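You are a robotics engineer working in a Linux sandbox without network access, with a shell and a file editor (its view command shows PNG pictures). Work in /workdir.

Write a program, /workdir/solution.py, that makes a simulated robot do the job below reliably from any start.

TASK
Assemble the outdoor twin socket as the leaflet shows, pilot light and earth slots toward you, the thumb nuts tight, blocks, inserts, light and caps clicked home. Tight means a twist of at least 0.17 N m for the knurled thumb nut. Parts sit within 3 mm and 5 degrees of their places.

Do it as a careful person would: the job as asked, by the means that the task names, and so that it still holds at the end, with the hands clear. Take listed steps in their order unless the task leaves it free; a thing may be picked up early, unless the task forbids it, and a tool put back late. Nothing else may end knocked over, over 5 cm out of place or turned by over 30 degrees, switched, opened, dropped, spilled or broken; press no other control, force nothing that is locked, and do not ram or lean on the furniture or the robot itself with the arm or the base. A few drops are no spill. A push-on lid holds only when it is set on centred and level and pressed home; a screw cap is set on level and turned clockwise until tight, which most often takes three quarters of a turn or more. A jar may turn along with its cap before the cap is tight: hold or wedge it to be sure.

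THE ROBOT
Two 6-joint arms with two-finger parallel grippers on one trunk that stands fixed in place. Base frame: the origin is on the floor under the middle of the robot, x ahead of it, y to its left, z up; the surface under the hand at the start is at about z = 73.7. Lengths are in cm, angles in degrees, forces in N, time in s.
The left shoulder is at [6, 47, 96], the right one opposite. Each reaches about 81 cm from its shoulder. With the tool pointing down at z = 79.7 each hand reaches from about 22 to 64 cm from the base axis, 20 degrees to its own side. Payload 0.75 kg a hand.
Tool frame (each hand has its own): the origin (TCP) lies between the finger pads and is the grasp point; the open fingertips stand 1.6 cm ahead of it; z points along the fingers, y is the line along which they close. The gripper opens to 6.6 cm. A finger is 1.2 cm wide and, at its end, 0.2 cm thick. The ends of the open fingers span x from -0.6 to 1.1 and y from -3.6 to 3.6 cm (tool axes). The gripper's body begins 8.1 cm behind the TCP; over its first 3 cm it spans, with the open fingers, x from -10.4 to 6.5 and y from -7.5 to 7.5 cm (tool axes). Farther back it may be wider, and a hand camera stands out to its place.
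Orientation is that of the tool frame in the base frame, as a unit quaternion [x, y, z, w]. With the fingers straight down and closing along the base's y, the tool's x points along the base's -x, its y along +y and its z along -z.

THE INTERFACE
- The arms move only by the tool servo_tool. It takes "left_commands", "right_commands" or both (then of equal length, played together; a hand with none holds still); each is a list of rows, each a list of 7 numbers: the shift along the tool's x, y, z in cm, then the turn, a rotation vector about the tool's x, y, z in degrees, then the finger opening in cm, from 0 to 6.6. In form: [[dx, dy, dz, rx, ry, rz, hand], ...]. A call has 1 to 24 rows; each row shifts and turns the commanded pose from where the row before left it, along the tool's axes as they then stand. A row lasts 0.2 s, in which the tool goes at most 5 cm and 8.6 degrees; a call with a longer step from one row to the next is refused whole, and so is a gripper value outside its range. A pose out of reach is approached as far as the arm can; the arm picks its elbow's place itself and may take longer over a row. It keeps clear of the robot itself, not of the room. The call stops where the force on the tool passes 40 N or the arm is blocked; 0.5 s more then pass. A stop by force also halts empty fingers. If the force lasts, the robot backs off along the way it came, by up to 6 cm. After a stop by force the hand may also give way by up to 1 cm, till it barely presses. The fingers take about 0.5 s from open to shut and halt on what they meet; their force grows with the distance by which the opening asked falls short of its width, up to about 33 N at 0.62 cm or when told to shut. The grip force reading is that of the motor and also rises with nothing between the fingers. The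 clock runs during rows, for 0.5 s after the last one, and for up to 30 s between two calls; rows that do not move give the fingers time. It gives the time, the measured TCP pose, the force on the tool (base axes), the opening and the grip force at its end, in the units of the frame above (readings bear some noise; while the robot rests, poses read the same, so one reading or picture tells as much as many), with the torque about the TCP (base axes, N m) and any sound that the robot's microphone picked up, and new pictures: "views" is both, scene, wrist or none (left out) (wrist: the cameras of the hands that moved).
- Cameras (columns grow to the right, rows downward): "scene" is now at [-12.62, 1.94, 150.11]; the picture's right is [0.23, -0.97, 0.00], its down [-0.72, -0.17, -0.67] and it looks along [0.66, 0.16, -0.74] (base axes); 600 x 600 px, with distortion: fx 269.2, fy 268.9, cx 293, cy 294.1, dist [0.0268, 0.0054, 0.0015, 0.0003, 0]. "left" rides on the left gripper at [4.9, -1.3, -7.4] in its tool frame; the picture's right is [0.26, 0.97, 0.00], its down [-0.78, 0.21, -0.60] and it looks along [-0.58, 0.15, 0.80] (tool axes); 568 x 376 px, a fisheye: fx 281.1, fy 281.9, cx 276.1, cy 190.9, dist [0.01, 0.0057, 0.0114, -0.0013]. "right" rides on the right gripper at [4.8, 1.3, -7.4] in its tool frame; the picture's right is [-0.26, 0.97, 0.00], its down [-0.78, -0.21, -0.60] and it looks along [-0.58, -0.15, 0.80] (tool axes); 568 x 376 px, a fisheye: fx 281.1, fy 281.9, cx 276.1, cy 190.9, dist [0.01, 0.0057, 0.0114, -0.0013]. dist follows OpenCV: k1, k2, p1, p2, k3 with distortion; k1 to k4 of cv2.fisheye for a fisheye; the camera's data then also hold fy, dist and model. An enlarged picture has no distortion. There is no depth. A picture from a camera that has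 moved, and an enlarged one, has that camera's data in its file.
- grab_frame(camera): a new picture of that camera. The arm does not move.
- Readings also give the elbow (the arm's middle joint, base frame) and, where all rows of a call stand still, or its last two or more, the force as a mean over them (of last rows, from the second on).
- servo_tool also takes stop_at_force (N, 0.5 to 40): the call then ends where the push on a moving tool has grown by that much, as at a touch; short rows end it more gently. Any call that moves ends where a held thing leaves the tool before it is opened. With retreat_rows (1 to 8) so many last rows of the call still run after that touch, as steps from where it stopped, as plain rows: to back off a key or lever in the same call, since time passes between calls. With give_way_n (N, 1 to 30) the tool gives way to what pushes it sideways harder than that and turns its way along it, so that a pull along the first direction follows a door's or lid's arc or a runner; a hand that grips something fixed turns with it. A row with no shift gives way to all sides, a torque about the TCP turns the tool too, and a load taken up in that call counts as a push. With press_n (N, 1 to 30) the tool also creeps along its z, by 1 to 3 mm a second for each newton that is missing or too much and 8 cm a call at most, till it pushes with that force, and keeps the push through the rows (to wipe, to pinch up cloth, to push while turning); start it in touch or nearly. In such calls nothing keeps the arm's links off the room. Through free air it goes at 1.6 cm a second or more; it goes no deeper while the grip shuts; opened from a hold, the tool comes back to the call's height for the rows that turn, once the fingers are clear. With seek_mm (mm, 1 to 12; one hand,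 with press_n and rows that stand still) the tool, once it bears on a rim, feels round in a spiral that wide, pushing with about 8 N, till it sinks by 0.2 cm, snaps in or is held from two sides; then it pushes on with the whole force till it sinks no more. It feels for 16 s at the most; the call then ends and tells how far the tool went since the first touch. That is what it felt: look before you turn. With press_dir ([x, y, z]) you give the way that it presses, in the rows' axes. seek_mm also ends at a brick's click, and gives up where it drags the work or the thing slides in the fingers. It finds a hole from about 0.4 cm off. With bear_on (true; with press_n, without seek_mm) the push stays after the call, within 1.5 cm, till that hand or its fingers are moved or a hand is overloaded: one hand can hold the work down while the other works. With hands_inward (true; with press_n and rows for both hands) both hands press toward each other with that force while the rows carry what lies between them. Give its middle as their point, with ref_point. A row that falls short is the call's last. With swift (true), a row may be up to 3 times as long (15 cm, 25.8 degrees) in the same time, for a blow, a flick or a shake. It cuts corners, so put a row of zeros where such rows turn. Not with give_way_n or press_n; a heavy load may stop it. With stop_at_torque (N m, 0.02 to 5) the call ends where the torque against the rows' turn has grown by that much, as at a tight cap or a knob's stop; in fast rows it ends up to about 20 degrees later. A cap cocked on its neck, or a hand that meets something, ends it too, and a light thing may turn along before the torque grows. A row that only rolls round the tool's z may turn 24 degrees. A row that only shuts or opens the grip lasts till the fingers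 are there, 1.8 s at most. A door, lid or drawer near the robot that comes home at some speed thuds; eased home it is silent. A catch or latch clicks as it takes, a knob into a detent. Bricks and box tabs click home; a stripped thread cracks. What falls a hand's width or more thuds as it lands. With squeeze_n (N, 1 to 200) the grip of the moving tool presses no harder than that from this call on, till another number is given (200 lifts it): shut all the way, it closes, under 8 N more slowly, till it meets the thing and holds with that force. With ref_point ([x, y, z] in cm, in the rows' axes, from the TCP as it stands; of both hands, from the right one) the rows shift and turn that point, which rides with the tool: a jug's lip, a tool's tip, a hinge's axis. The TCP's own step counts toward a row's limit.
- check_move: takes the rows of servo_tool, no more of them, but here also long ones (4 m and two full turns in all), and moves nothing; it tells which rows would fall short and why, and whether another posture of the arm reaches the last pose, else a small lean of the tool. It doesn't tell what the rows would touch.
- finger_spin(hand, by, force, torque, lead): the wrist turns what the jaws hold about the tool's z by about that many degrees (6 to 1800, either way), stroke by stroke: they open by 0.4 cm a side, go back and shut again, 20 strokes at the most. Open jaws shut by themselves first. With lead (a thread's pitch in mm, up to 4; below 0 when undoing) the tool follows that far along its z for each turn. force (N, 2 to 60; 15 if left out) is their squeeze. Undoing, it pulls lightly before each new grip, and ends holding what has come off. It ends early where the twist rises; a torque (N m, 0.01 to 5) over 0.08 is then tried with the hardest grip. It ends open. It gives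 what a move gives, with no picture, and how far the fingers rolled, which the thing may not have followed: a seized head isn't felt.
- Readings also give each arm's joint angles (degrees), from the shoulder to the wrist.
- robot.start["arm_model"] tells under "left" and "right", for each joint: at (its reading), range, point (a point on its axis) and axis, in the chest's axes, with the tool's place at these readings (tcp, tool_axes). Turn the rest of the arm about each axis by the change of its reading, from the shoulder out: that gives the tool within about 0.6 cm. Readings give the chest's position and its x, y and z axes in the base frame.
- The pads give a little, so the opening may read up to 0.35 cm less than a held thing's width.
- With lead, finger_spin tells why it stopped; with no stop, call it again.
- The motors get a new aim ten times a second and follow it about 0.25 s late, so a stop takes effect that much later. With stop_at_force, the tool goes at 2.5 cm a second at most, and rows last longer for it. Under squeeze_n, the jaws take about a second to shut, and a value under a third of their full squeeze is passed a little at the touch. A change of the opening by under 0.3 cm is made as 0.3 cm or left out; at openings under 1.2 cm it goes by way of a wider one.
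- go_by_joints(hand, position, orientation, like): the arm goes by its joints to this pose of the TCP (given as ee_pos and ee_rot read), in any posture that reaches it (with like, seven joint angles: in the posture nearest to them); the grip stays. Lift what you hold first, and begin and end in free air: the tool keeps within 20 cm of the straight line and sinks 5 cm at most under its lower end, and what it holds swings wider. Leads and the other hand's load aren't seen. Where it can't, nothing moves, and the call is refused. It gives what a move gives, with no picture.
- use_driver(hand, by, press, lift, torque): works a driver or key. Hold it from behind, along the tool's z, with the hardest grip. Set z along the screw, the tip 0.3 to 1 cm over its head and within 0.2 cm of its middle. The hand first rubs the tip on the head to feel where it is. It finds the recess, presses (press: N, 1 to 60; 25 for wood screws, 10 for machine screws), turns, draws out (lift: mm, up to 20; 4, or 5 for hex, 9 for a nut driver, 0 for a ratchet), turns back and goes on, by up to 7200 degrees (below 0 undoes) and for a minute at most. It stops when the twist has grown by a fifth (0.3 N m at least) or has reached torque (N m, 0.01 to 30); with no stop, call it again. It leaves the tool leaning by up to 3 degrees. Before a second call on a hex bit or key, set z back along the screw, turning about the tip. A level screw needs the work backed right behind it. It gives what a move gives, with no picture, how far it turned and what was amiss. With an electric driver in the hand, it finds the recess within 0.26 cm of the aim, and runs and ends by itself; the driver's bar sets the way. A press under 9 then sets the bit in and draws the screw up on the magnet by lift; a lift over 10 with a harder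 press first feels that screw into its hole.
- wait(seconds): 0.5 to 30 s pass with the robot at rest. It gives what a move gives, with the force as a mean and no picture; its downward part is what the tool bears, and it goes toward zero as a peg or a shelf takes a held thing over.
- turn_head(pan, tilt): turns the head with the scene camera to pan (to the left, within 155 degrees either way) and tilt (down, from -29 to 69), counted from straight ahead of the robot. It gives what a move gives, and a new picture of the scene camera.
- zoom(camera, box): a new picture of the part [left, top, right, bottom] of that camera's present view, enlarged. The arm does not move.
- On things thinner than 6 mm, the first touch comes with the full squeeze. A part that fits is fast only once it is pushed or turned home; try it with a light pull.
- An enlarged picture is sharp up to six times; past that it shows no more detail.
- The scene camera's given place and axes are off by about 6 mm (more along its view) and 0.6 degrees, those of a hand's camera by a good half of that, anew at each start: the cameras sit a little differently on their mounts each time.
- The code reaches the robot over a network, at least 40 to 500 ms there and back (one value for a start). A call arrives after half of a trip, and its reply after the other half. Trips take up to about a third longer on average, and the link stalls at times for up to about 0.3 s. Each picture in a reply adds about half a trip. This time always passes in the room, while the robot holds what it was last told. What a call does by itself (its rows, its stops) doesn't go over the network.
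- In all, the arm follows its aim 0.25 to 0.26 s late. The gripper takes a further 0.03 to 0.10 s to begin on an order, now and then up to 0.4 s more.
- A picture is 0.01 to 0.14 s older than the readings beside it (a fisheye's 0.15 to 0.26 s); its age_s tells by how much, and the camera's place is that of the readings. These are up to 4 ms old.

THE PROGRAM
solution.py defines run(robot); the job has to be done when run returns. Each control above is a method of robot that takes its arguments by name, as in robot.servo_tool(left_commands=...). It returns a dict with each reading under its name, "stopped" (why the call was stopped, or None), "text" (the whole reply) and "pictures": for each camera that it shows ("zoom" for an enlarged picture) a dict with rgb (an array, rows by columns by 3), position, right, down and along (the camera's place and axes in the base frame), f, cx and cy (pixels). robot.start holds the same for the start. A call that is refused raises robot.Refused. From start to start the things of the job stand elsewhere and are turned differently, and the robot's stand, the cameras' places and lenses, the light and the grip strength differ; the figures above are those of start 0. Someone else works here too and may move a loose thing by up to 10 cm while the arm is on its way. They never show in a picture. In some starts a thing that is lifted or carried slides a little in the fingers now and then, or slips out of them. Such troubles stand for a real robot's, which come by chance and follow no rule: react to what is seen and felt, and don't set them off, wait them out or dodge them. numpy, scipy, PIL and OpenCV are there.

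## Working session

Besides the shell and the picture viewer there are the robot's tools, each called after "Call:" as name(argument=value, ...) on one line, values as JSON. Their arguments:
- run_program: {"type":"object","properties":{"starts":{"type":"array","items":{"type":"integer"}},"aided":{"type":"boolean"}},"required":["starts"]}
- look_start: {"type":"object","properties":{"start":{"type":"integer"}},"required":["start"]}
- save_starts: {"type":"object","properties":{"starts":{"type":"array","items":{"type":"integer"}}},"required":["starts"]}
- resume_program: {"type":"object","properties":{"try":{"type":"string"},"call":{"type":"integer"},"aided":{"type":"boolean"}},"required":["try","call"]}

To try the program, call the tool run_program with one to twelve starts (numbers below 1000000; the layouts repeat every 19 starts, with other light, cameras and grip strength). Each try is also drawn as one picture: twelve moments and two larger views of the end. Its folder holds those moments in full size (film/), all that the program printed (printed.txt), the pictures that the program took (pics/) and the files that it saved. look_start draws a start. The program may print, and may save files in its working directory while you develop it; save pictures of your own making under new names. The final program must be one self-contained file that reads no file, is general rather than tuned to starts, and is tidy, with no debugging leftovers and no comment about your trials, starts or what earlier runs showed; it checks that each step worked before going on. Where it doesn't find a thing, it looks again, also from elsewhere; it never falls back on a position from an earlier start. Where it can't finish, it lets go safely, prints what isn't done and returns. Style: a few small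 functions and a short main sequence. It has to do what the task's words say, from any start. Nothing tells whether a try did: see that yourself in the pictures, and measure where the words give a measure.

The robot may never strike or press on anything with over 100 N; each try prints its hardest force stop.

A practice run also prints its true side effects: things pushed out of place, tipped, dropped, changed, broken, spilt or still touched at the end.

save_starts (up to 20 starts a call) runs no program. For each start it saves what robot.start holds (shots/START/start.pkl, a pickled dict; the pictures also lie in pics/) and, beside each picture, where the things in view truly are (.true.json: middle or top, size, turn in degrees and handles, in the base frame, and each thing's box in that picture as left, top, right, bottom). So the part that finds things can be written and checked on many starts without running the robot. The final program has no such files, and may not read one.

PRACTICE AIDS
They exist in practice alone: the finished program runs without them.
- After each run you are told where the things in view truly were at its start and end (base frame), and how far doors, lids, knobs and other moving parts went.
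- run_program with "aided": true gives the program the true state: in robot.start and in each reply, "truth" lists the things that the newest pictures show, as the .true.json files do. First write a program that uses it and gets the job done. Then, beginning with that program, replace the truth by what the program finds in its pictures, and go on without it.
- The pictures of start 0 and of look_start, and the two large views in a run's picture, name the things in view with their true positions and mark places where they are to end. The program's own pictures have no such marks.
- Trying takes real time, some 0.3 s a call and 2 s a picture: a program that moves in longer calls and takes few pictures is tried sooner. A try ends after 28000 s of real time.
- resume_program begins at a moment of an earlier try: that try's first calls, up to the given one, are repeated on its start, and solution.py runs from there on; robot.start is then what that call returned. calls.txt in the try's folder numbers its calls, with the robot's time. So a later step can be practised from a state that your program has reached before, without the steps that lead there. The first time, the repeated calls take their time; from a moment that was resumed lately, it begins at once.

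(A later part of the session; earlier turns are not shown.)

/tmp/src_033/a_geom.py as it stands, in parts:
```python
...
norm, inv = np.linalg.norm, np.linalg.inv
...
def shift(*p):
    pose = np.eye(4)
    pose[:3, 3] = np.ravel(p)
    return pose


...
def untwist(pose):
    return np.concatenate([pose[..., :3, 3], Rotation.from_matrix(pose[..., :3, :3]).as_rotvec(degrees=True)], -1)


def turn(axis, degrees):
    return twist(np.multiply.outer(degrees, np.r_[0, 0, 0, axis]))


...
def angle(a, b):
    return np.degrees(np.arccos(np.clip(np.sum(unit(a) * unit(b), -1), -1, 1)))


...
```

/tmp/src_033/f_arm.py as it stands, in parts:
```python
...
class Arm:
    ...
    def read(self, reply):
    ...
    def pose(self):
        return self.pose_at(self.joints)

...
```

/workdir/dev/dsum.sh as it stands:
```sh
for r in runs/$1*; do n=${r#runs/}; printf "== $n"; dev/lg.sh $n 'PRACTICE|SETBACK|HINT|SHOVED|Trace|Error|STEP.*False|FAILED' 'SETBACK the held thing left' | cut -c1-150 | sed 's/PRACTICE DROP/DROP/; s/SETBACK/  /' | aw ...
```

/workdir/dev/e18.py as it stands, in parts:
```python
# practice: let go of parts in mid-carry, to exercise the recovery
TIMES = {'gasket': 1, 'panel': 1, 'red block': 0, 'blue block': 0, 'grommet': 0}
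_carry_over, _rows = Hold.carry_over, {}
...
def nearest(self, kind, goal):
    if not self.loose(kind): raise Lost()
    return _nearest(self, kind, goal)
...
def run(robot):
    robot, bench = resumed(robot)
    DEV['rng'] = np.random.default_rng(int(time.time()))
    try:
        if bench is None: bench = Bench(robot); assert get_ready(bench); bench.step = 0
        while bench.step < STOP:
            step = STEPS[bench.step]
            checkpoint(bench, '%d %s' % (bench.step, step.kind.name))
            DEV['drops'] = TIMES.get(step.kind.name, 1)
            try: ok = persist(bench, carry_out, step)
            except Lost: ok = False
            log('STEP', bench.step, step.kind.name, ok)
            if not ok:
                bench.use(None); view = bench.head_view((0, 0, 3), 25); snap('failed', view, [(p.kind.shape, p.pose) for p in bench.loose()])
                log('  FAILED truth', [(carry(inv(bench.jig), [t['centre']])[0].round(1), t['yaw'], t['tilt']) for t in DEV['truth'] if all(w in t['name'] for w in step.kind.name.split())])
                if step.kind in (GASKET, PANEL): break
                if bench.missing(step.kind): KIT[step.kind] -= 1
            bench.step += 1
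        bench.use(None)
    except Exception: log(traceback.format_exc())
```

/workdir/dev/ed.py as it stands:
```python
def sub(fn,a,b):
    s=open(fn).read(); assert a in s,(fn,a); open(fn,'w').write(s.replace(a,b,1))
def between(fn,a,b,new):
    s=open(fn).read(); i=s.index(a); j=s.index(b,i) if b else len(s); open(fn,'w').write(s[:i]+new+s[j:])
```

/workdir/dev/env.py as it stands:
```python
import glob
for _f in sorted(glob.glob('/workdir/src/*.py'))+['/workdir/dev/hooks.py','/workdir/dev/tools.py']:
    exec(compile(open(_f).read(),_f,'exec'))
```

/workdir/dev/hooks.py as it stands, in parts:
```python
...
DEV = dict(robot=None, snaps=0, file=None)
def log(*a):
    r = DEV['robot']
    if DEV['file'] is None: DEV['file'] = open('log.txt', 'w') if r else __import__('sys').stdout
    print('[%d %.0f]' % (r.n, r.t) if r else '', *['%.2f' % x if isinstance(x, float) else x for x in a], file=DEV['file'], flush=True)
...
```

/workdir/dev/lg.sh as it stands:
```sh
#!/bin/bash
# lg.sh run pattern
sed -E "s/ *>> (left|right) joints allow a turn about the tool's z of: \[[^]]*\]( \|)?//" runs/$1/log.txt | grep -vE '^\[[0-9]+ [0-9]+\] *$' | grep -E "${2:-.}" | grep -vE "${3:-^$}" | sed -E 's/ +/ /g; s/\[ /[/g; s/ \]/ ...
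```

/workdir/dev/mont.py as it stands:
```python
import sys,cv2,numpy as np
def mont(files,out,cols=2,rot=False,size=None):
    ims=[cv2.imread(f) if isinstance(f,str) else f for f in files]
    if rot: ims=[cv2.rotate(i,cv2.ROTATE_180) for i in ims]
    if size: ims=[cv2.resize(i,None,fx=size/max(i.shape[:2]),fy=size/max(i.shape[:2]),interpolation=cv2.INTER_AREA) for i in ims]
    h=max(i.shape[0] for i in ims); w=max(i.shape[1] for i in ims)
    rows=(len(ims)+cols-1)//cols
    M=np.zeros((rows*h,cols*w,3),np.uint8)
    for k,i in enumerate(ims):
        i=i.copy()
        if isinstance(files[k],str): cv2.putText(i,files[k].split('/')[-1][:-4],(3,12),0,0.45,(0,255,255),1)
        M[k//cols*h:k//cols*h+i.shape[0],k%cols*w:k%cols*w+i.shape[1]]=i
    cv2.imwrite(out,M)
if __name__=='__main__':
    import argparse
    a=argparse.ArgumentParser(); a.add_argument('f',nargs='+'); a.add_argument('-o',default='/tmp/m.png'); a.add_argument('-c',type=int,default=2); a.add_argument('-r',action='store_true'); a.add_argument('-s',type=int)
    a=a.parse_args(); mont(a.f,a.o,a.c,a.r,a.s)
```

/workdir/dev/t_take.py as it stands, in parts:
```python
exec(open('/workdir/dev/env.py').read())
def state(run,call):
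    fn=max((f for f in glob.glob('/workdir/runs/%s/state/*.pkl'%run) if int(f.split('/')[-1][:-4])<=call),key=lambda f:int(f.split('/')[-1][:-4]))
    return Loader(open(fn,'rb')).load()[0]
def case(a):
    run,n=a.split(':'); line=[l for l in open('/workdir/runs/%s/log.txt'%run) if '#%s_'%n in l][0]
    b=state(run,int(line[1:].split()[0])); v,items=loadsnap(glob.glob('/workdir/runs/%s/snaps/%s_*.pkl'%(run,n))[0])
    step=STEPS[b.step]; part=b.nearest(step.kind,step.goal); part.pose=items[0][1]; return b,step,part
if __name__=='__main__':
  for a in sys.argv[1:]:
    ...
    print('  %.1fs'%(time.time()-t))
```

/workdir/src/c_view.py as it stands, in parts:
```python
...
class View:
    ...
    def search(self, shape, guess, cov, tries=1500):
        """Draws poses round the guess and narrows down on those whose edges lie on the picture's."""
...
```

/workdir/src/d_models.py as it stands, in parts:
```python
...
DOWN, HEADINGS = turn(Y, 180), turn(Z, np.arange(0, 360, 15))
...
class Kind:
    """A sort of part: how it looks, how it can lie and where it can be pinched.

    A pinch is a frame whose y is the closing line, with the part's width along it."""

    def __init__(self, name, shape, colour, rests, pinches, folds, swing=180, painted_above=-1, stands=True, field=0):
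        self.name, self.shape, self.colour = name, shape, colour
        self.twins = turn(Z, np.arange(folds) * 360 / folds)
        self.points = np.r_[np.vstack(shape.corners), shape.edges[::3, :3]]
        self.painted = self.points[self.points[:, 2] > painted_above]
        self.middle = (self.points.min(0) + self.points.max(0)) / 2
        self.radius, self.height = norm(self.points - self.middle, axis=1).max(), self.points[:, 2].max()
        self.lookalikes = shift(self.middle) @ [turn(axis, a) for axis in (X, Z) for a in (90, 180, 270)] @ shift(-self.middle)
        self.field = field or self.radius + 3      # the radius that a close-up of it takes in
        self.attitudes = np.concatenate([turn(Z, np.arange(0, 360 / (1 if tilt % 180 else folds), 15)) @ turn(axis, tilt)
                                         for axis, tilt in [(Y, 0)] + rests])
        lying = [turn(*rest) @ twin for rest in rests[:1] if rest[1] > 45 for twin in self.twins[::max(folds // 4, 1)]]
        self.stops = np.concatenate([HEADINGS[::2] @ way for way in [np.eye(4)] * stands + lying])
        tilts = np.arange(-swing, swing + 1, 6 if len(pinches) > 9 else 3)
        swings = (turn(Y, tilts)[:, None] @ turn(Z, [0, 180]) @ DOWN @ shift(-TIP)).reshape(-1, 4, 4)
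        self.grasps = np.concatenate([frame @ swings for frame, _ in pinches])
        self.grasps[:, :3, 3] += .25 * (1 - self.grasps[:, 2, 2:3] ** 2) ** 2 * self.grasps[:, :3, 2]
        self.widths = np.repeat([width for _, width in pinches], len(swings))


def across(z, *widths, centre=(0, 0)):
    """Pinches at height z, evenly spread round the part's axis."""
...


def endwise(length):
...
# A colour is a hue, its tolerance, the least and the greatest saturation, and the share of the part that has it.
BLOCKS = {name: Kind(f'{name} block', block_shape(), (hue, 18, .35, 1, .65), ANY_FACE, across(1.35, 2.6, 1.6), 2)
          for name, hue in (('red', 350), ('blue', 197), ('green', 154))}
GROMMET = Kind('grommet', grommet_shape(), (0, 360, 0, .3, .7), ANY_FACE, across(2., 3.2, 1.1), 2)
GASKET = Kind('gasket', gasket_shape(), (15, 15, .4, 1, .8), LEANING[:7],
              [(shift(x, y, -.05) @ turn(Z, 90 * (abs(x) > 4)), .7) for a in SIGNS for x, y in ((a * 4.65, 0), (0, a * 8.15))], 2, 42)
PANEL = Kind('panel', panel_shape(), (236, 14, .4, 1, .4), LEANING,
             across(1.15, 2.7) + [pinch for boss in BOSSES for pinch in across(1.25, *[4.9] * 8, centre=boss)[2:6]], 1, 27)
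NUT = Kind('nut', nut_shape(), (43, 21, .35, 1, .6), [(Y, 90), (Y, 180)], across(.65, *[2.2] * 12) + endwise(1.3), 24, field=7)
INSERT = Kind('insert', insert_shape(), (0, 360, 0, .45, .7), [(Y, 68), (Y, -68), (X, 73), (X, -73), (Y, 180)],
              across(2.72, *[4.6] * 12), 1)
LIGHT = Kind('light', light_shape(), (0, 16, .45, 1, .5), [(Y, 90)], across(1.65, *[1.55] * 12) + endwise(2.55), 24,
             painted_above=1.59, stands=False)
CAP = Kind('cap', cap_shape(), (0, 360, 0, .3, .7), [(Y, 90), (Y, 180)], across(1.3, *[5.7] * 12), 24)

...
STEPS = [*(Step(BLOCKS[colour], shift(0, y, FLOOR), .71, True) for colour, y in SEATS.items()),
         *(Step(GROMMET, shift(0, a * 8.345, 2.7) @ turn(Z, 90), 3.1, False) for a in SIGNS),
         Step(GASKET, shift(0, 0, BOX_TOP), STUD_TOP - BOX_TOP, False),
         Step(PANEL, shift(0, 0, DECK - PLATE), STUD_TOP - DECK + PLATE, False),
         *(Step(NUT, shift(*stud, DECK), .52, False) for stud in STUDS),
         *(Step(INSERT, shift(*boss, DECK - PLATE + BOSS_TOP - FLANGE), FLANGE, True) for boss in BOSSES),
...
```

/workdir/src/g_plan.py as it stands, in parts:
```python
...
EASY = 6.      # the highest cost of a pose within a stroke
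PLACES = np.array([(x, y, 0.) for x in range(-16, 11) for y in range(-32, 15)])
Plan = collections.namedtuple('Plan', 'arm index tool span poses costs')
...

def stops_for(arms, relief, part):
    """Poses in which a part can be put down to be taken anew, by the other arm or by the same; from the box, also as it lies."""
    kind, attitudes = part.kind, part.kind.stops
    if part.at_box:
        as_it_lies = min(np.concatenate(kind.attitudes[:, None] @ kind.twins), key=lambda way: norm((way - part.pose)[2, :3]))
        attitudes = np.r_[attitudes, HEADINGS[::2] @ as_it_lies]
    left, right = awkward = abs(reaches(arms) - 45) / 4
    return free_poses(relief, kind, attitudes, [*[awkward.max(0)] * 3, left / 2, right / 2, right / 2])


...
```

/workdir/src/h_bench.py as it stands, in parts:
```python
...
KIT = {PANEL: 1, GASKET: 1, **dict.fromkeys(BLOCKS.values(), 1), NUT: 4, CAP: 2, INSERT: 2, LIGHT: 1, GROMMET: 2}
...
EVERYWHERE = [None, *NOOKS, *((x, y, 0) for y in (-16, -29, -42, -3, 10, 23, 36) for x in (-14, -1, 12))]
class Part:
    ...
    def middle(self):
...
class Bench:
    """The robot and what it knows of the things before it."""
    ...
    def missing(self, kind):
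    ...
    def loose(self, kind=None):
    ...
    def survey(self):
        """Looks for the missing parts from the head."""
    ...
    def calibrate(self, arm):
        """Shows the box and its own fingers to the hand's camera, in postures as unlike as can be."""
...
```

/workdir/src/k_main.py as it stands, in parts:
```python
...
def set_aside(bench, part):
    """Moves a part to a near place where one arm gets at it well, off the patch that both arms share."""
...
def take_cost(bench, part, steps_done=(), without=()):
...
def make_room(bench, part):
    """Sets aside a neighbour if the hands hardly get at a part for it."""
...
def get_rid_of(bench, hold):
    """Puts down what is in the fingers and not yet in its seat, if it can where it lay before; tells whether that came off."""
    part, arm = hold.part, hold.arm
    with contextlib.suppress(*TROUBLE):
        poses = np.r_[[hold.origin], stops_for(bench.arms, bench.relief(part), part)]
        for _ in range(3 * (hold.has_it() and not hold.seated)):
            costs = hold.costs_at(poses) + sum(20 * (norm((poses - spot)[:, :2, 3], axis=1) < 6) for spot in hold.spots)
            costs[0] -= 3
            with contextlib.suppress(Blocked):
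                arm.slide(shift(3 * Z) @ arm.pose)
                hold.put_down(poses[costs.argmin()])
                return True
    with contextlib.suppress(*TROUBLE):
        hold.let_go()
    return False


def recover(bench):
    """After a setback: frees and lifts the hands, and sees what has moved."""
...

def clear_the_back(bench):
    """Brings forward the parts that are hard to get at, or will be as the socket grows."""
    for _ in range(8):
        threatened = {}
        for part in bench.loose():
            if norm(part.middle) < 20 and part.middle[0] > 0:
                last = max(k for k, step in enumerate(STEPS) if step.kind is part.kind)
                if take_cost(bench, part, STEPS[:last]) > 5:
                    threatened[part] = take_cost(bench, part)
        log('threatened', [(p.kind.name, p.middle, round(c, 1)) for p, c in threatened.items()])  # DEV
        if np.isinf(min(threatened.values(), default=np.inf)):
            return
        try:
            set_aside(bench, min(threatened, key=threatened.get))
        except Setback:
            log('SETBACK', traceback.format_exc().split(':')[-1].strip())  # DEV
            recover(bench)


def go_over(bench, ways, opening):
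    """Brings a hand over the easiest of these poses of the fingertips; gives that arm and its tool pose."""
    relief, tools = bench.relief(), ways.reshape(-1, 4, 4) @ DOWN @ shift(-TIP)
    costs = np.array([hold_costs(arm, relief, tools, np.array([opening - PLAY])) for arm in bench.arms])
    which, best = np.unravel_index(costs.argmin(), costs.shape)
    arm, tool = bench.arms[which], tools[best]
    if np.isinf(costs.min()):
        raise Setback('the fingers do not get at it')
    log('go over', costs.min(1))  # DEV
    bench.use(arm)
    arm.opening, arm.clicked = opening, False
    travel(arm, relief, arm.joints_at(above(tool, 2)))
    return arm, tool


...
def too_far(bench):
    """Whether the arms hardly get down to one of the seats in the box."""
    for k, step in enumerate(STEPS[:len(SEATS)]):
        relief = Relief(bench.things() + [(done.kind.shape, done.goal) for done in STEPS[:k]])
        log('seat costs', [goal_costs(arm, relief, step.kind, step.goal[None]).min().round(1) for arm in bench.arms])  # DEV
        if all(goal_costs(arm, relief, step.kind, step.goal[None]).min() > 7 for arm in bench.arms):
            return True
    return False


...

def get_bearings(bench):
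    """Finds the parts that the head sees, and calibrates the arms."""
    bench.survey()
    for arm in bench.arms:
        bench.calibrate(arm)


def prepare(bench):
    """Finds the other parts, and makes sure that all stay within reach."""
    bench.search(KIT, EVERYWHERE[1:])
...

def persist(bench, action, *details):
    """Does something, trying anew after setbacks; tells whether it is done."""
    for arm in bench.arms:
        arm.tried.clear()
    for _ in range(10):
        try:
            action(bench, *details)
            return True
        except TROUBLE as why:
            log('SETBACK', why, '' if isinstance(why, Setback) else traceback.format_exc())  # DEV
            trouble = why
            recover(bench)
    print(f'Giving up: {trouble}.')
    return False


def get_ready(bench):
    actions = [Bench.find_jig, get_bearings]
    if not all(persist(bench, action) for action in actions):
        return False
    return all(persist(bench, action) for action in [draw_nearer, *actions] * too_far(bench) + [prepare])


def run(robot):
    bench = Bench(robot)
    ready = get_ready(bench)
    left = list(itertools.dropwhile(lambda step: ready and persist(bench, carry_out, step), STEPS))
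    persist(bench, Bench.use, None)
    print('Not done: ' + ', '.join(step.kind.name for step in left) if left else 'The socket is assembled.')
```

Call:
run_program(starts=[137,141,142,143], aided=true)

```text
start 137: the program ran to its end; ended at 3503 s after 1859 calls; force stops 0; side effects: none; picture: runs/035_start137/film.png
truly, at the start (base frame, cm): orange gasket middle [36.3, 29.0, 76.3], turned -85.0 degrees; blue socket panel middle [51.3, 30.3, 77.1], turned -85.0 degrees; grey cable grommet middle [57.3, 2.9, 76.4], turned 141.0 degrees; grey cable grommet middle [44.7, -5.9, 76.4], turned 6.0 degrees; red terminal block middle [37.0, -28.8, 75.7], turned -128.0 degrees; blue terminal block middle [32.9, -22.8, 75.7], turned -149.0 degrees; green terminal block middle [32.6, -13.8, 75.7], turned 122.0 degrees; knurled thumb nut middle [62.1, -12.5, 75.5], turned -8.0 degrees; knurled thumb nut middle [62.9, -4.6, 75.5], turned -141.0 degrees; knurled thumb nut middle [45.0, -26.9, 75.5], turned -26.0 degrees; knurled thumb nut middle [49.8, -28.4, 75.5], turned 161.0 degrees; cream socket insert middle [61.0, 16.6, 76.6], turned -80.0 degrees; grey weather cap middle [63.1, -19.5, 76.2], turned 135.0 degrees; cream socket insert middle [52.3, -35.1, 75.6], turned 141.0 degrees; grey weather cap middle [32.9, -2.7, 76.2], turned 173.0 degrees; red pilot light middle [46.4, -17.4, 75.7], turned -36.0 degrees
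truly, at the end (base frame, cm): orange gasket middle [48.7, 6.0, 80.9], turned 95.0 degrees; blue socket panel middle [48.7, 6.0, 82.2], turned -85.0 degrees; grey cable grommet middle [47.8, 14.3, 79.1], turned -85.0 degrees; grey cable grommet middle [49.4, -2.3, 79.1], turned -85.0 degrees; red terminal block middle [48.2, 10.4, 76.5], turned 95.0 degrees; blue terminal block middle [48.6, 6.0, 76.5], turned -84.0 degrees; green terminal block middle [49.0, 1.6, 76.5], turned 95.0 degrees; knurled thumb nut middle [53.4, -1.2, 82.6], turned 39.0 degrees; knurled thumb nut middle [43.8, 13.2, 82.6], turned -78.0 degrees; knurled thumb nut middle [52.0, 14.0, 82.6], turned -7.0 degrees; knurled thumb nut middle [45.3, -1.9, 82.6], turned -124.0 degrees; cream socket insert middle [62.8, 8.2, 76.4], turned -89.0 degrees; grey weather cap middle [48.4, 9.0, 83.3], turned -164.0 degrees; cream socket insert middle [52.3, -35.1, 75.6], turned 141.0 degrees; grey weather cap middle [48.9, 3.0, 83.3], turned 129.0 degrees; red pilot light middle [45.1, 5.6, 82.2], turned 130.0 degrees
Giving up: no grasp takes it to its place.
Giving up: no grasp takes it to its place.

start 141: the program ran to its end; ended at 3323 s after 1634 calls; force stops 0; side effects: none; picture: runs/035_start141/film.png
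truly, at the start (base frame, cm): orange gasket middle [37.1, 27.8, 75.5], turned -87.0 degrees; blue socket panel middle [52.1, 28.7, 76.3], turned -87.0 degrees; grey cable grommet middle [50.8, -14.3, 75.6], turned 51.0 degrees; grey cable grommet middle [35.1, -35.0, 74.6], turned -71.0 degrees; red terminal block middle [34.0, -22.7, 74.9], turned 153.0 degrees; blue terminal block middle [33.1, -15.4, 74.9], turned -83.0 degrees; green terminal block middle [31.9, -27.9, 74.9], turned 169.0 degrees; knurled thumb nut middle [37.7, 15.9, 74.7], turned 131.0 degrees; knurled thumb nut middle [58.8, 11.7, 74.7], turned 41.0 degrees; knurled thumb nut middle [50.0, -21.6, 74.7], turned -87.0 degrees; knurled thumb nut middle [50.2, -29.4, 74.7], turned -108.0 degrees; cream socket insert middle [57.4, -8.2, 75.8], turned 25.0 degrees; grey weather cap middle [63.0, -26.2, 75.4], turned 25.0 degrees; cream socket insert middle [39.4, -7.7, 75.8], turned 44.0 degrees; grey weather cap middle [59.6, 0.9, 75.4], turned 22.0 degrees; red pilot light middle [43.9, -30.0, 74.9], turned -15.0 degrees
truly, at the end (base frame, cm): orange gasket middle [48.6, 4.4, 80.1], turned 93.0 degrees; blue socket panel middle [48.6, 4.4, 81.4], turned -87.0 degrees; grey cable grommet middle [48.1, 12.7, 78.3], turned 93.0 degrees; grey cable grommet middle [49.0, -4.0, 78.3], turned 93.0 degrees; red terminal block middle [48.3, 8.8, 75.7], turned 94.0 degrees; blue terminal block middle [48.6, 4.4, 75.7], turned -86.0 degrees; green terminal block middle [48.8, 0.0, 75.7], turned 93.0 degrees; knurled thumb nut middle [44.0, 11.8, 81.8], turned -66.0 degrees; knurled thumb nut middle [52.2, 12.2, 81.8], turned -13.0 degrees; knurled thumb nut middle [53.1, -3.0, 81.8], turned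 -110.0 degrees; knurled thumb nut middle [44.9, -3.4, 81.8], turned -17.0 degrees; cream socket insert middle [48.8, 1.4, 81.7], turned -87.0 degrees; grey weather cap middle [63.1, -26.1, 75.4], turned 25.0 degrees; cream socket insert middle [48.4, 7.4, 81.7], turned -87.0 degrees; grey weather cap middle [59.3, -1.9, 75.4], turned 16.0 degrees; red pilot light middle [45.0, 4.2, 81.4], turned -159.0 degrees
Giving up: no grasp takes it to its place.
Giving up: no grasp takes it to its place.

start 142: the program ran to its end; ended at 3076 s after 1641 calls; force stops 0; side effects: none; picture: runs/035_start142/film.png
truly, at the start (base frame, cm): orange gasket middle [37.5, 29.2, 77.0], turned -87.0 degrees; blue socket panel middle [52.4, 29.9, 77.8], turned -87.0 degrees; grey cable grommet middle [44.7, 16.9, 77.1], turned 48.0 degrees; grey cable grommet middle [33.9, 3.7, 77.1], turned -15.0 degrees; red terminal block middle [32.8, -27.1, 76.4], turned -54.0 degrees; blue terminal block middle [35.3, -23.1, 76.4], turned 176.0 degrees; green terminal block middle [37.1, -13.4, 76.4], turned 91.0 degrees; knurled thumb nut middle [33.8, 17.5, 76.2], turned 110.0 degrees; knurled thumb nut middle [36.8, -6.4, 76.2], turned -105.0 degrees; knurled thumb nut middle [40.6, -25.7, 76.2], turned 170.0 degrees; knurled thumb nut middle [45.7, -19.9, 76.2], turned 107.0 degrees; cream socket insert middle [64.1, -32.5, 76.3], turned 39.0 degrees; grey weather cap middle [49.6, -31.9, 76.5], turned 12.0 degrees; cream socket insert middle [49.6, -14.0, 77.3], turned -68.0 degrees; grey weather cap middle [34.4, 9.5, 76.8], turned -87.0 degrees; red pilot light middle [49.6, -19.4, 76.4], turned -78.0 degrees
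truly, at the end (base frame, cm): orange gasket middle [48.5, 5.7, 81.6], turned -88.0 degrees; blue socket panel middle [48.5, 5.7, 82.9], turned -88.0 degrees; grey cable grommet middle [48.2, 14.0, 79.8], turned 92.0 degrees; grey cable grommet middle [48.9, -2.7, 79.8], turned -88.0 degrees; red terminal block middle [48.4, 10.1, 77.2], turned 92.0 degrees; blue terminal block middle [48.5, 5.7, 77.2], turned 92.0 degrees; green terminal block middle [48.7, 1.3, 77.2], turned 92.0 degrees; knurled thumb nut middle [44.1, 13.1, 83.3], turned -154.0 degrees; knurled thumb nut middle [52.9, -1.8, 83.3], turned -141.0 degrees; knurled thumb nut middle [44.7, -2.1, 83.3], turned -158.0 degrees; knurled thumb nut middle [52.3, 13.4, 83.3], turned -118.0 degrees; cream socket insert middle [64.1, -32.5, 76.3], turned 39.0 degrees; grey weather cap middle [48.4, 8.7, 83.9], turned -3.0 degrees; cream socket insert middle [49.5, -9.1, 77.3], turned 57.0 degrees; grey weather cap middle [48.6, 2.7, 83.9], turned 139.0 degrees; red pilot light middle [44.9, 5.6, 82.8], turned -87.0 degrees
Giving up: no grasp takes it to its place.
Giving up: no grasp takes it to its place.

start 143: the program ran to its end; ended at 3328 s after 1740 calls; force stops 0; side effects: none; picture: runs/035_start143/film.png
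truly, at the start (base frame, cm): orange gasket middle [40.5, 32.9, 77.4], turned -94.0 degrees; blue socket panel middle [55.5, 31.8, 78.2], turned -94.0 degrees; grey cable grommet middle [39.9, -3.1, 77.5], turned 79.0 degrees; grey cable grommet middle [47.4, -30.4, 76.5], turned 170.0 degrees; red terminal block middle [28.3, -21.1, 76.8], turned 115.0 degrees; blue terminal block middle [33.7, -13.7, 76.8], turned 132.0 degrees; green terminal block middle [29.7, -15.5, 76.8], turned -89.0 degrees; knurled thumb nut middle [35.7, 8.6, 76.6], turned 123.0 degrees; knurled thumb nut middle [57.7, -22.5, 76.6], turned 123.0 degrees; knurled thumb nut middle [46.9, -17.7, 76.6], turned -94.0 degrees; knurled thumb nut middle [46.6, -22.7, 76.6], turned -94.0 degrees; cream socket insert middle [59.9, 2.8, 77.7], turned 143.0 degrees; grey weather cap middle [33.3, 2.1, 77.2], turned -114.0 degrees; cream socket insert middle [58.5, -14.8, 77.7], turned 60.0 degrees; grey weather cap middle [32.7, 16.4, 77.2], turned -176.0 degrees; red pilot light middle [41.8, -25.8, 76.8], turned -98.0 degrees
truly, at the end (base frame, cm): orange gasket middle [48.8, 8.2, 82.0], turned 86.0 degrees; blue socket panel middle [48.8, 8.2, 83.3], turned -94.0 degrees; grey cable grommet middle [49.5, 16.5, 80.2], turned -94.0 degrees; grey cable grommet middle [48.2, -0.2, 80.2], turned -94.0 degrees; red terminal block middle [49.2, 12.6, 77.6], turned 86.0 degrees; blue terminal block middle [48.9, 8.2, 77.6], turned 86.0 degrees; green terminal block middle [48.5, 3.8, 77.6], turned 86.0 degrees; knurled thumb nut middle [45.3, 16.0, 83.7], turned -119.0 degrees; knurled thumb nut middle [53.5, 15.4, 83.7], turned -49.0 degrees; knurled thumb nut middle [52.4, 0.3, 83.7], turned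 -52.0 degrees; knurled thumb nut middle [44.2, 0.9, 83.7], turned -163.0 degrees; cream socket insert middle [38.8, -0.7, 77.7], turned -42.0 degrees; grey weather cap middle [48.6, 5.2, 84.3], turned 145.0 degrees; cream socket insert middle [58.5, -14.9, 77.7], turned 60.0 degrees; grey weather cap middle [49.0, 11.1, 84.3], turned 116.0 degrees; red pilot light middle [45.2, 8.4, 83.2], turned -33.0 degrees
Giving up: no grasp takes it to its place.
Giving up: no grasp takes it to its place.
```

```bash
cd /workdir; dev/dsum.sh 035 | sed 's/array//g' | cut -c1-110
```

```text
== 035_start137
[286 607] DROP green block row 4 of 14
[409 809] DROP gasket row 11 of 21
[431 836]    it is not where it was 
[484 922] DROP panel row 10 of 15
[506 950]    it is not where it was 
[591 1114] DROP nut row 1 of 5
[623 1149]    it is not where it was 
[771 1460] DROP nut row 8 of 11
[805 1505]    it is not where it was 
[992 1872] DROP nut row 7 of 16
[1095 2096] DROP nut row 9 of 16
[1231 2379] DROP insert row 7 of 11
[1259 2415]    it is not where it was 
[1268 2436]    no grasp takes it to its place  (+7)
[1383 2649] STEP 11 insert False
[1384 2649] FAILED truth [(([15. , 0.2, 0.5]), -89.0, 157), (([0.6, -42. , 0.2]), 141.0, 0)]
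[1396 2680]    no grasp takes it to its place  (+9)
[1552 2974] STEP 12 insert False
[1553 2974] FAILED truth [(([15. , 0.2, 0.5]), -89.0, 157), (([0.6, -42. , 0.2]), 141.0, 0)]
[1586 3034] DROP light row 12 of 15
[1603 3062]    it is not where it was 
[1624 3101]    stopped in row 5 (left hand): the held thing left the tool; the commanded pose is now the measu
[1698 3222] DROP cap row 6 of 11
[1725 3258]    it is not where it was 
[1815 3430] DROP cap row 0 of 11
== 035_start141
[94 221]    it is not in the fingers
[273 550]    the hand does not get there 
[350 678] DROP green block row 5 of 14
[495 936] DROP gasket row 8 of 21
[563 1047] DROP panel row 8 of 14
[588 1082]    it is not where it was 
[641 1169] DROP nut row 6 of 16
[749 1397] DROP nut row 2 of 10
[929 1752] DROP nut row 10 of 20
[955 1798]    it is not in the fingers 
[1077 2066] DROP nut row 10 of 15
[1238 2379] DROP insert row 6 of 15
[1323 2546] DROP insert row 1 of 10
[1389 2663] DROP light row 11 of 19
[1455 2779]    no grasp takes it to its place  (+9)
[1542 3044] STEP 14 cap False
[1543 3044] FAILED truth [(([12.7, -30.7, 1.3]), 25.0, 0), (([10.4, -6.3, 1.5]), 16.0, 0)]
[1546 3057]    no grasp takes it to its place  (+9)
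[1633 3321] STEP 15 cap False
[1634 3321] FAILED truth [(([12.7, -30.7, 1.3]), 25.0, 0), (([10.4, -6.3, 1.5]), 16.0, 0)]
== 035_start142
[240 453] DROP green block row 1 of 10
[363 666] DROP gasket row 2 of 21
[418 752] DROP panel row 7 of 14
[439 779]    it is not where it was 
[495 866] DROP nut row 1 of 13
[602 1084] DROP nut row 10 of 19
[819 1494] DROP nut row 2 of 16
[918 1711] DROP nut row 0 of 19
[1050 1982] DROP insert row 8 of 13
[1079 2020]    it is not where it was 
[1092 2050]    no grasp takes it to its place  (+7)
[1223 2304] STEP 11 insert False
[1224 2304] FAILED truth [(([13.6, -38.4, 0.6]), 39.0, 0), (([0.1, -14.4, 1.6]), 57.0, 180)]
[1233 2328]    no grasp takes it to its place  (+9)
[1399 2658] STEP 12 insert False
[1400 2658] FAILED truth [(([13.6, -38.4, 0.6]), 39.0, 0), (([0.1, -14.4, 1.6]), 57.0, 180)]
[1432 2714] DROP light row 8 of 16
[1522 2863] DROP cap row 3 of 18
[1578 2962] DROP cap row 3 of 21
== 035_start143
[292 558] DROP green block row 1 of 10
[420 780]    it is not in the fingers 
[481 874] DROP panel row 6 of 13
[501 899]    it is not where it was 
[555 984] DROP nut row 2 of 15
[657 1192] DROP nut row 4 of 9
[912 1681] DROP nut row 2 of 16
[1019 1927] DROP nut row 0 of 22
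[1191 2294] DROP insert row 6 of 10
[1220 2332]    it is not where it was 
[1232 2361]    no grasp takes it to its place  (+7)
[1368 2627] STEP 11 insert False
[1369 2627] FAILED truth [(([-8.6, -9. , 1.8]), -40.0, 180), (([12.2, -21.9, 1.8]), 60.0, 0)]
[1379 2653]    no grasp takes it to its place  (+9)
[1548 2993] STEP 12 insert False
[1549 2993] FAILED truth [(([-8.6, -9. , 1.8]), -40.0, 180), (([12.2, -21.9, 1.8]), 60.0, 0)]
[1564 3027] DROP light row 11 of 20
[1624 3133] DROP cap row 2 of 12
[1676 3218] DROP cap row 2 of 18
[1699 3258]    stopped in row 6 (left hand): the held thing left the tool; the commanded pose is now the measu
```

```bash
cd /workdir && dev/lg.sh 035_start141 'threatened|found cap|examine cap|GONE cap' | cut -c1-200 | head -12;  sel(){ awk -F'[][ ]' -v a=$2 -v b=$3 '$2>=a && $2<=b' runs/$1/log.txt | grep -v '_box\|limp' | cut -c1-130 | head -${4:-14}; echo; }; sel 035_start141 80 125 22 | grep -v settle; sel 035_start141 258 275 14; dev/lg.sh 035_start137 'found grommet|examine grommet' | head -8 | cut -c1-120
```

```text
[18 9] found cap [12.82 -31.49 1.26] tilt 0 score 0.49
[18 9] found cap [11.02 -4.12 1.23] tilt 0 score 0.40
[58 133] threatened [('nut', array([10.7 , 6.7 , 0.67]), np.float64(2.6)), ('cap', array([11.02, -4.12, 1.23]), np.float64(13.2))]
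[82 188] threatened [('cap', array([11.02, -4.12, 1.23]), np.float64(13.2))]
[87 206] #029_examine cap tilt 0 [0.54 0.84 0.32 0.7 0.01 0.3]
[116 237] GONE cap [10.97 -4.42 2.16] True
[120 255] found cap [10.27 -7.04 1.23] tilt 0 score 0.43
[120 255] threatened [('cap', array([10.27, -7.04, 1.23]), np.float64(inf))]
[1455 2779] #356_examine cap tilt 0 [0.51 0.83 0.29 0.69 0.11 0.44]
[1464 2807] #357_examine cap tilt 0 [0.46 0.78 0.28 0.72 0.08 0.4]
[1473 2835] #358_examine cap tilt 0 [0.47 0.79 0.28 0.67 0.1 0.43]
[1482 2863] #359_examine cap tilt 0 [0.51 0.81 0.28 0.69 0.08 0.41]
[82 188] threatened [('cap', array([11.02, -4.12,  1.23]), np.float64(13.2))]
[87 206]    #029_examine cap tilt 0 [0.54 0.84 0.32 0.7  0.01 0.3 ]
[87 206] plan left cost 16.8 take 13.0 w 5.70 tilt 32 skew [ -9.   0. -13.] [-40.  66.  41.  -5.  40. 157.]
[90 215]    #030_pick 0.80 192 [-0.02  0.    0.01  0.04 -0.02  0.01]
[94 221] gripped 0.00 of 5.70 force 19.80 off [ 0.27  0.   -0.54 -0.    0.   -0.  ]
[94 221] SETBACK it is not in the fingers
[116 237] GONE cap [10.97 -4.42  2.16] True
[120 255] found cap [10.27 -7.04  1.23] tilt 0 score 0.43
[120 255]    #031_peer [10.97 -4.42  2.16]
[120 255] threatened [('cap', array([10.27, -7.04,  1.23]), np.float64(inf))]
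[120 255] CHECKPOINT 0 blue block cpu 81

[258 518]    eased [-0.03  4.44  0.38] [-4.6  3.5  6.5] [-0.14 -0.25  0.  ]
[262 523]    #065_inspect red block 0.71 279 0.41 [ 0.   -0.09 -0.16 -0.39  0.05  0.47]
[262 523] STEP 1 red block True
[262 523] CHECKPOINT 2 green block cpu 105
[268 540]    #066_examine green block tilt 90 [0.39 0.74 0.2  0.45 0.09 0.31]
[268 540] plan right cost 14.6 take 2.1 w 2.60 tilt 45 skew [ 0.  0. -0.] [ 50.  46.  93. -21.  84. -15.]
[271 546]    #067_pick 0.82 253 [-0.04 -0.02  0.1  -0.17 -0.67 -0.23]
[271 546]       settle [-0.08 -0.2   1.88] [-0.06 -2.01  0.01 -0.03  3.03 -0.64]
[272 548]       settle [ 0.09 -0.03  0.1 ] [-0.11 -0.14 -0.03 -0.07  0.06 -0.04]
[272 548]       settle [ 0.09 -0.03  1.7 ] [-0.11 -2.41  0.5   0.02  1.69 -0.65]
[273 550]       settle [0.4  0.21 1.32] [-0.25 -1.69 -0.37  0.05  1.36 -1.15]
[273 550] SETBACK the hand does not get there 

[18 9] found grommet [-4.89 -11.51 1.56] tilt 0 score 0.43
[99 242] found grommet [8.49 -3.89 1.56] tilt 0 score 0.39
[103 259] #039_examine grommet tilt 0 [0.43 0.8 0.24 0.55 0.23 0.51]
[340 684] #090_examine grommet tilt 0 [0.48 0.87 0.28 0.57 0.19 0.44]
[368 733] #099_examine grommet tilt 0 [0.47 0.86 0.26 0.54 0.19 0.45]
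```

```bash
cd /workdir && cat > dev/t_map.py <<'E'
__name__='x'; exec(open('/workdir/dev/t_take.py').read())
b=state(sys.argv[1],int(sys.argv[2])); kind=eval(sys.argv[3]); print(untwist(b.jig))
part=min(b.loose(kind),key=lambda p:norm(p.middle-(10,0,0)))
for dx in (0,3):
    for a in b.arms: a.base=shift(dx*X)@a.base
    print('drawn',dx)
    for x in (9,11,13):
        row=[]
        for y in range(-13,9,3):
            part.pose=shift(x,y,0); row.append('%5.1f'%take_cost(b,part))
        print(x,*row)
E
python dev/t_map.py 035_start141 120 CAP; S=runs/035_start141/snaps; python dev/mont.py $S/029_*.jpg $S/030_*.jpg $S/031_*.jpg $S/067_*.jpg -c 4 -s 400; cat runs/02[4-9]*/log.txt runs/03*/log.txt | grep -a '\] plan ' | awk '{t=$8+0; b=(t<5)?0:(t<8)?5:(t<10)?8:(t<12)?10:(t<15)?12:15; n[b]++} END{for(k in n)print k,n[k]}' | sort -n | tr '\n' ';'
```

```text
[48.517  3.708 73.883 -0.657  0.424  3.544]
drawn 0
9   2.5   6.5  28.7  19.6  12.5   7.2   4.6   1.0
11   5.3   3.4  15.8  13.1   7.9   4.7   2.4   1.1
13   5.3   6.2  11.7  11.9   8.0   4.4   1.8   1.0
drawn 3
9   3.3   4.3  14.3  13.8   7.2   5.1   1.7   0.6
11   2.5   2.4   8.2   7.8   4.9   1.4   1.0   0.7
13   2.0   3.2   6.7   7.0   4.2   1.6   1.0   0.9
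0 1161;5 36;8 11;10 3;12 5;15 8;
```

View /tmp/m.png

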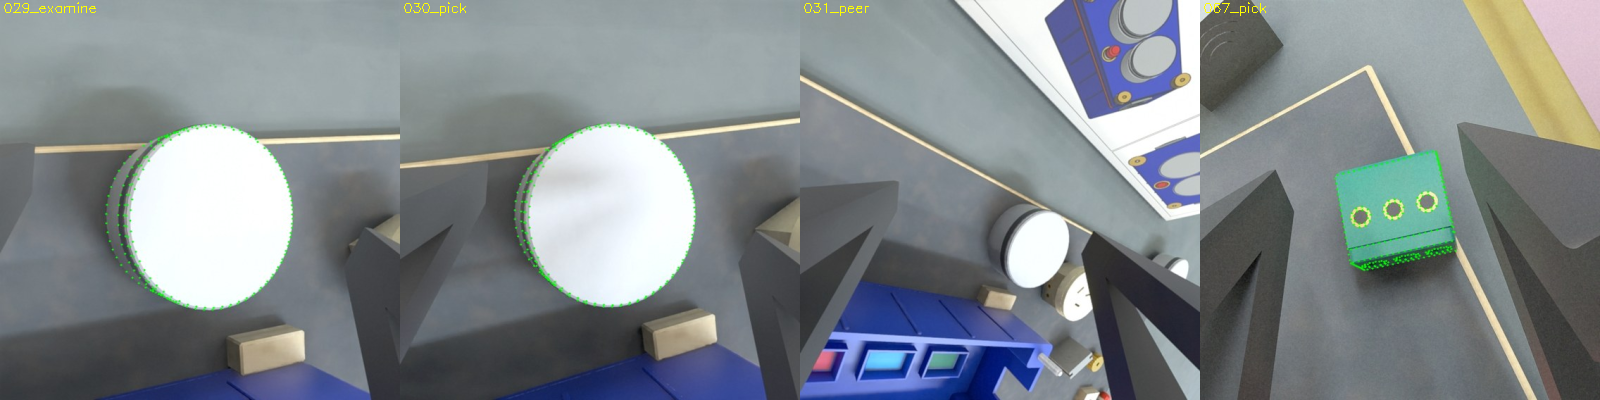

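```bash
cd /workdir && for r in runs/02[4-9]* runs/03*; do grep -a -m1 'threatened' $r/log.txt | grep -oE "\('[a-z]+', array\(\[[^]]*\]\), np.float64\([0-9.inf]+\)" | sed -E "s/\('([a-z]+)'.*float64\(([^)]*)\)/\1 \2/" | awk -v R=${r#runs/} '$2>5||$2=="inf"{printf "%s %s %s; ",R,$1,$2}'; done; echo
python - <<'E'
exec(open('dev/ed.py').read())
f='src/d_models.py'
sub(f,"rests, pinches, folds, swing=180,","rests, pinches, folds, sides, swing=180,")
sub(f,'''        lying = [turn(*rest) @ twin for rest in rests[:1] if rest[1] > 45 for twin in self.twins[::max(folds // 4, 1)]]
''','''        lying = [turn(Y, 90) @ turn(Z, 360 * k / sides) for k in range(sides)]
''')
sub(f,'''        self.grasps[:, :3, 3] += .25 * (1 - self.grasps[:, 2, 2:3] ** 2) ** 2 * self.grasps[:, :3, 2]
''','''        upward = self.grasps[:, 2, 2:3]      # from the side and from below the fingers go in deeper
        self.grasps[:, :3, 3] += (.25 * (1 - upward ** 2) ** 2 + .25 * upward.clip(0) ** 8) * self.grasps[:, :3, 2]
''')
sub(f,"    A pinch is a frame whose y is the closing line, with the part's width along it.","    A pinch is a frame whose y is the closing line, with the part's width along it.\n    The part is the same at `folds` headings, and may be laid down on so many `sides`.")
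sub(f,"across(1.35, 2.6, 1.6), 2)","across(1.35, 2.6, 1.6), 2, 2)")
sub(f,"across(2., 3.2, 1.1), 2)","across(2., 3.2, 1.1), 2, 2)")
sub(f,"(0, a * 8.15))], 2, 42)","(0, a * 8.15))], 2, 0, 42)")
sub(f,"[2:6]], 1, 27)","[2:6]], 1, 0, 27)")
sub(f,"endwise(1.3), 24,","endwise(1.3), 24, 4,")
sub(f,"across(2.72, *[4.6] * 12), 1)","across(2.72, *[4.6] * 12), 1, 4)")
sub(f,"endwise(2.55), 24,","endwise(2.55), 24, 4,")
sub(f,"across(1.3, *[5.7] * 12), 24)","across(1.3, *[5.7] * 12), 24, 4)")
f='src/g_plan.py'
between(f,"def stops_for","    left, right = awkward",'''def stops_for(arms, relief, part):
    """Poses in which a part can be put down to be taken anew, by the other arm or by the same."""
    kind, attitudes = part.kind, part.kind.stops
    as_it_lies = min(np.concatenate(kind.attitudes[:, None] @ kind.twins), key=lambda way: angle(way[2, :3], part.pose[2, :3]))
    if angle(attitudes[:, 2, :3], as_it_lies[2, :3]).min() > 60:
        attitudes = np.r_[attitudes, HEADINGS[::2] @ as_it_lies]
''')
f='src/k_main.py'
between(f,"def clear_the_back","def go_over",'''def at_the_back(bench):
    return [part for part in bench.loose() if norm(part.middle) < 20 and part.middle[0] > 0]


def clear_the_back(bench):
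    """Brings forward the parts that are hard to get at, or will be as the socket grows."""
    last_steps = {step.kind: k for k, step in enumerate(STEPS)}
    for _ in range(9):
        threatened = [part for part in at_the_back(bench) if take_cost(bench, part, STEPS[:last_steps[part.kind]]) > 5]
        log('threatened', [(p.kind.name, p.middle, round(take_cost(bench, p), 1)) for p in threatened])  # DEV
        if not threatened:
            return
        try:
            easiest = min(threatened, key=lambda part: take_cost(bench, part))
            make_room(bench, easiest)
            set_aside(bench, easiest)
        except Setback:
            log('SETBACK', traceback.format_exc().split(':')[-1].strip())  # DEV
            recover(bench)


''')
sub(f,'one of the seats in the box."""','one of the seats in the box, or to a part behind it."""')
sub(f,'''            return True
    return False


def draw_nearer''','''            return True
    return any(take_cost(bench, part, without=bench.parts) > 10 for part in at_the_back(bench))


def draw_nearer''')
between(f,"def get_bearings","def persist",'''def get_bearings(bench):
    """Finds the parts that the head sees, calibrates the arms, and looks for the other parts with the hands."""
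    bench.survey()
    for arm in bench.arms:
        bench.calibrate(arm)
    bench.search(KIT, EVERYWHERE[1:])


''')
sub(f,"+ [prepare])","+ [clear_the_back])")
E
for n in 137 142 143; do echo 035_start$n:$(grep -a 'examine insert' runs/035_start$n/log.txt | tail -1 | grep -oE '#[0-9]+' | tr -d '#'); done | xargs python dev/t_take.py
```

```text
024_start102 insert 5.1; 024_start103 cap 13.2; 024_start61 grommet 25.0; 024_start70 nut 12.1; 024_start70 insert 16.8; 025_start105 insert 16.2; 025_start107 insert 6.4; 025_start111 cap 9.3; 025_start113 grommet 9.0; 029_start105 insert 11.4; 029_start117 grommet 8.2; 029_start118 grommet 19.1; 029_start119 insert 5.2; 032_start121 insert 5.3; 032_start122 cap 12.8; 032_start124 insert 11.5; 032_start126 insert 6.0; 032_start127 nut 12.1; 032_start127 insert 15.9; 033_start132 grommet 11.5; 033_start133 grommet 17.7; 033_start136 grommet 6.2; 034_start138 insert 5.2; 034_start139 grommet 6.7; 034_start140 insert 6.4; 035_start137 grommet 15.5; 035_start141 cap 13.2; 
035_start137:352 insert [  15.1    1.     3.1   -6.3 -156.6    1.3]
 plan left cost 29.7 take 5.2 w 4.60 tilt 36 skew [-0. -0.  0.] [ -28.   64.   49.  -34.   41. -152.]
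  1.7s
035_start142:346 insert [   0.3  -14.9    3.3  -55.  -171.3   -0.1]
 plan right cost 20.7 take 1.4 w 4.60 tilt 30 skew [-0. -0. -0.] [ 34.  43.  86.  37.  30. 113.]
  1.7s
035_start143:367 insert [ -9.4  -9.5   3.4 -81.5 160.4  -0.5]
 plan left cost 20.3 take 1.4 w 4.60 tilt 30 skew [-0. -0. -0.] [-62.  44.  85.  36.  31. 114.]
  1.5s
```

```bash
cd /workdir && grep -a -h 'drawn' runs/0[23]*/log.txt; python - <<'E'
exec(open('dev/ed.py').read())
f='src/k_main.py'
between(f,"def at_the_back","        if not threatened",'''def at_the_back(bench):
    """The loose parts behind and beside the box, each with the cost of taking it if it lay there alone."""
    parts = [part for part in bench.loose() if norm(part.middle) < 20 and part.middle[0] > 0]
    return {part: take_cost(bench, part, without=bench.parts) for part in parts}


def clear_the_back(bench, most):
    """Brings forward the parts that are hard to get at, or will be as the socket grows, up to this cost."""
    before = {step.kind: STEPS[:k] for k, step in enumerate(STEPS)}
    for _ in range(9):
        threatened = [p for p, cost in at_the_back(bench).items() if cost < most and take_cost(bench, p, before[p.kind]) > 5]
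        log('threatened', [(p.kind.name, p.middle, round(take_cost(bench, p), 1)) for p in threatened], list(at_the_back(bench).values()))  # DEV
''')
sub(f,"    return any(take_cost(bench, part, without=bench.parts) > 10 for part in at_the_back(bench))","    return any(cost >= HARD for cost in at_the_back(bench).values())")
between(f,"def get_ready","def run(robot)",'''def prepare(bench, most):
    return persist(bench, Bench.find_jig) and persist(bench, get_bearings) and persist(bench, clear_the_back, most)


def get_ready(bench):
    """Finds everything and brings it within easy reach, if need be by drawing the mat nearer."""
    ready = prepare(bench, HARD)
    if ready and too_far(bench):
        persist(bench, draw_nearer)
        return prepare(bench, np.inf)
    return ready


''')
sub('src/g_plan.py',"PLACES = ","HARD = 14.      # the cost of a grasp that is better not tried\nPLACES = ")
sub('dev/e18.py',"TIMES = {'gasket': 1, 'panel': 1, 'red block': 0, 'blue block': 0, 'grommet': 0}","TIMES = {'gasket': 0, 'panel': 0, 'green block': 0, 'blue block': 0, 'grommet': 0, 'nut': 0}")
sub('dev/e18.py',"            step = STEPS[bench.step]\n","            step = STEPS[bench.step]\n            if step.kind is NUT and not TIMES.get('nut', 1): bench.step += 1; continue\n")
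sub('dev/e18.py',"                if bench.missing(step.kind): KIT[step.kind] -= 1","                if not bench.missing(step.kind): bench.nearest(step.kind, step.goal).fitted = True\n                else: KIT[step.kind] -= 1")
E
dev/build.sh 16 dev/e18.py
```

```text
[66 157] drawn [-3.89  0.74  0.08] [14.  -7.8 -6.8]
[64 144] drawn [-3.02 -0.9   0.12] [14.6  6.8 -7.1]
[67 162] drawn [-3.7   0.85  0.07] [13.9 -5.4 -7.8]
[65 147] drawn [-2.94 -0.91  0.04] [14.3  5.2 -6.6]
[66 144] drawn [-3.73  0.88  0.15] [13.4 -6.6 -5.4]
```

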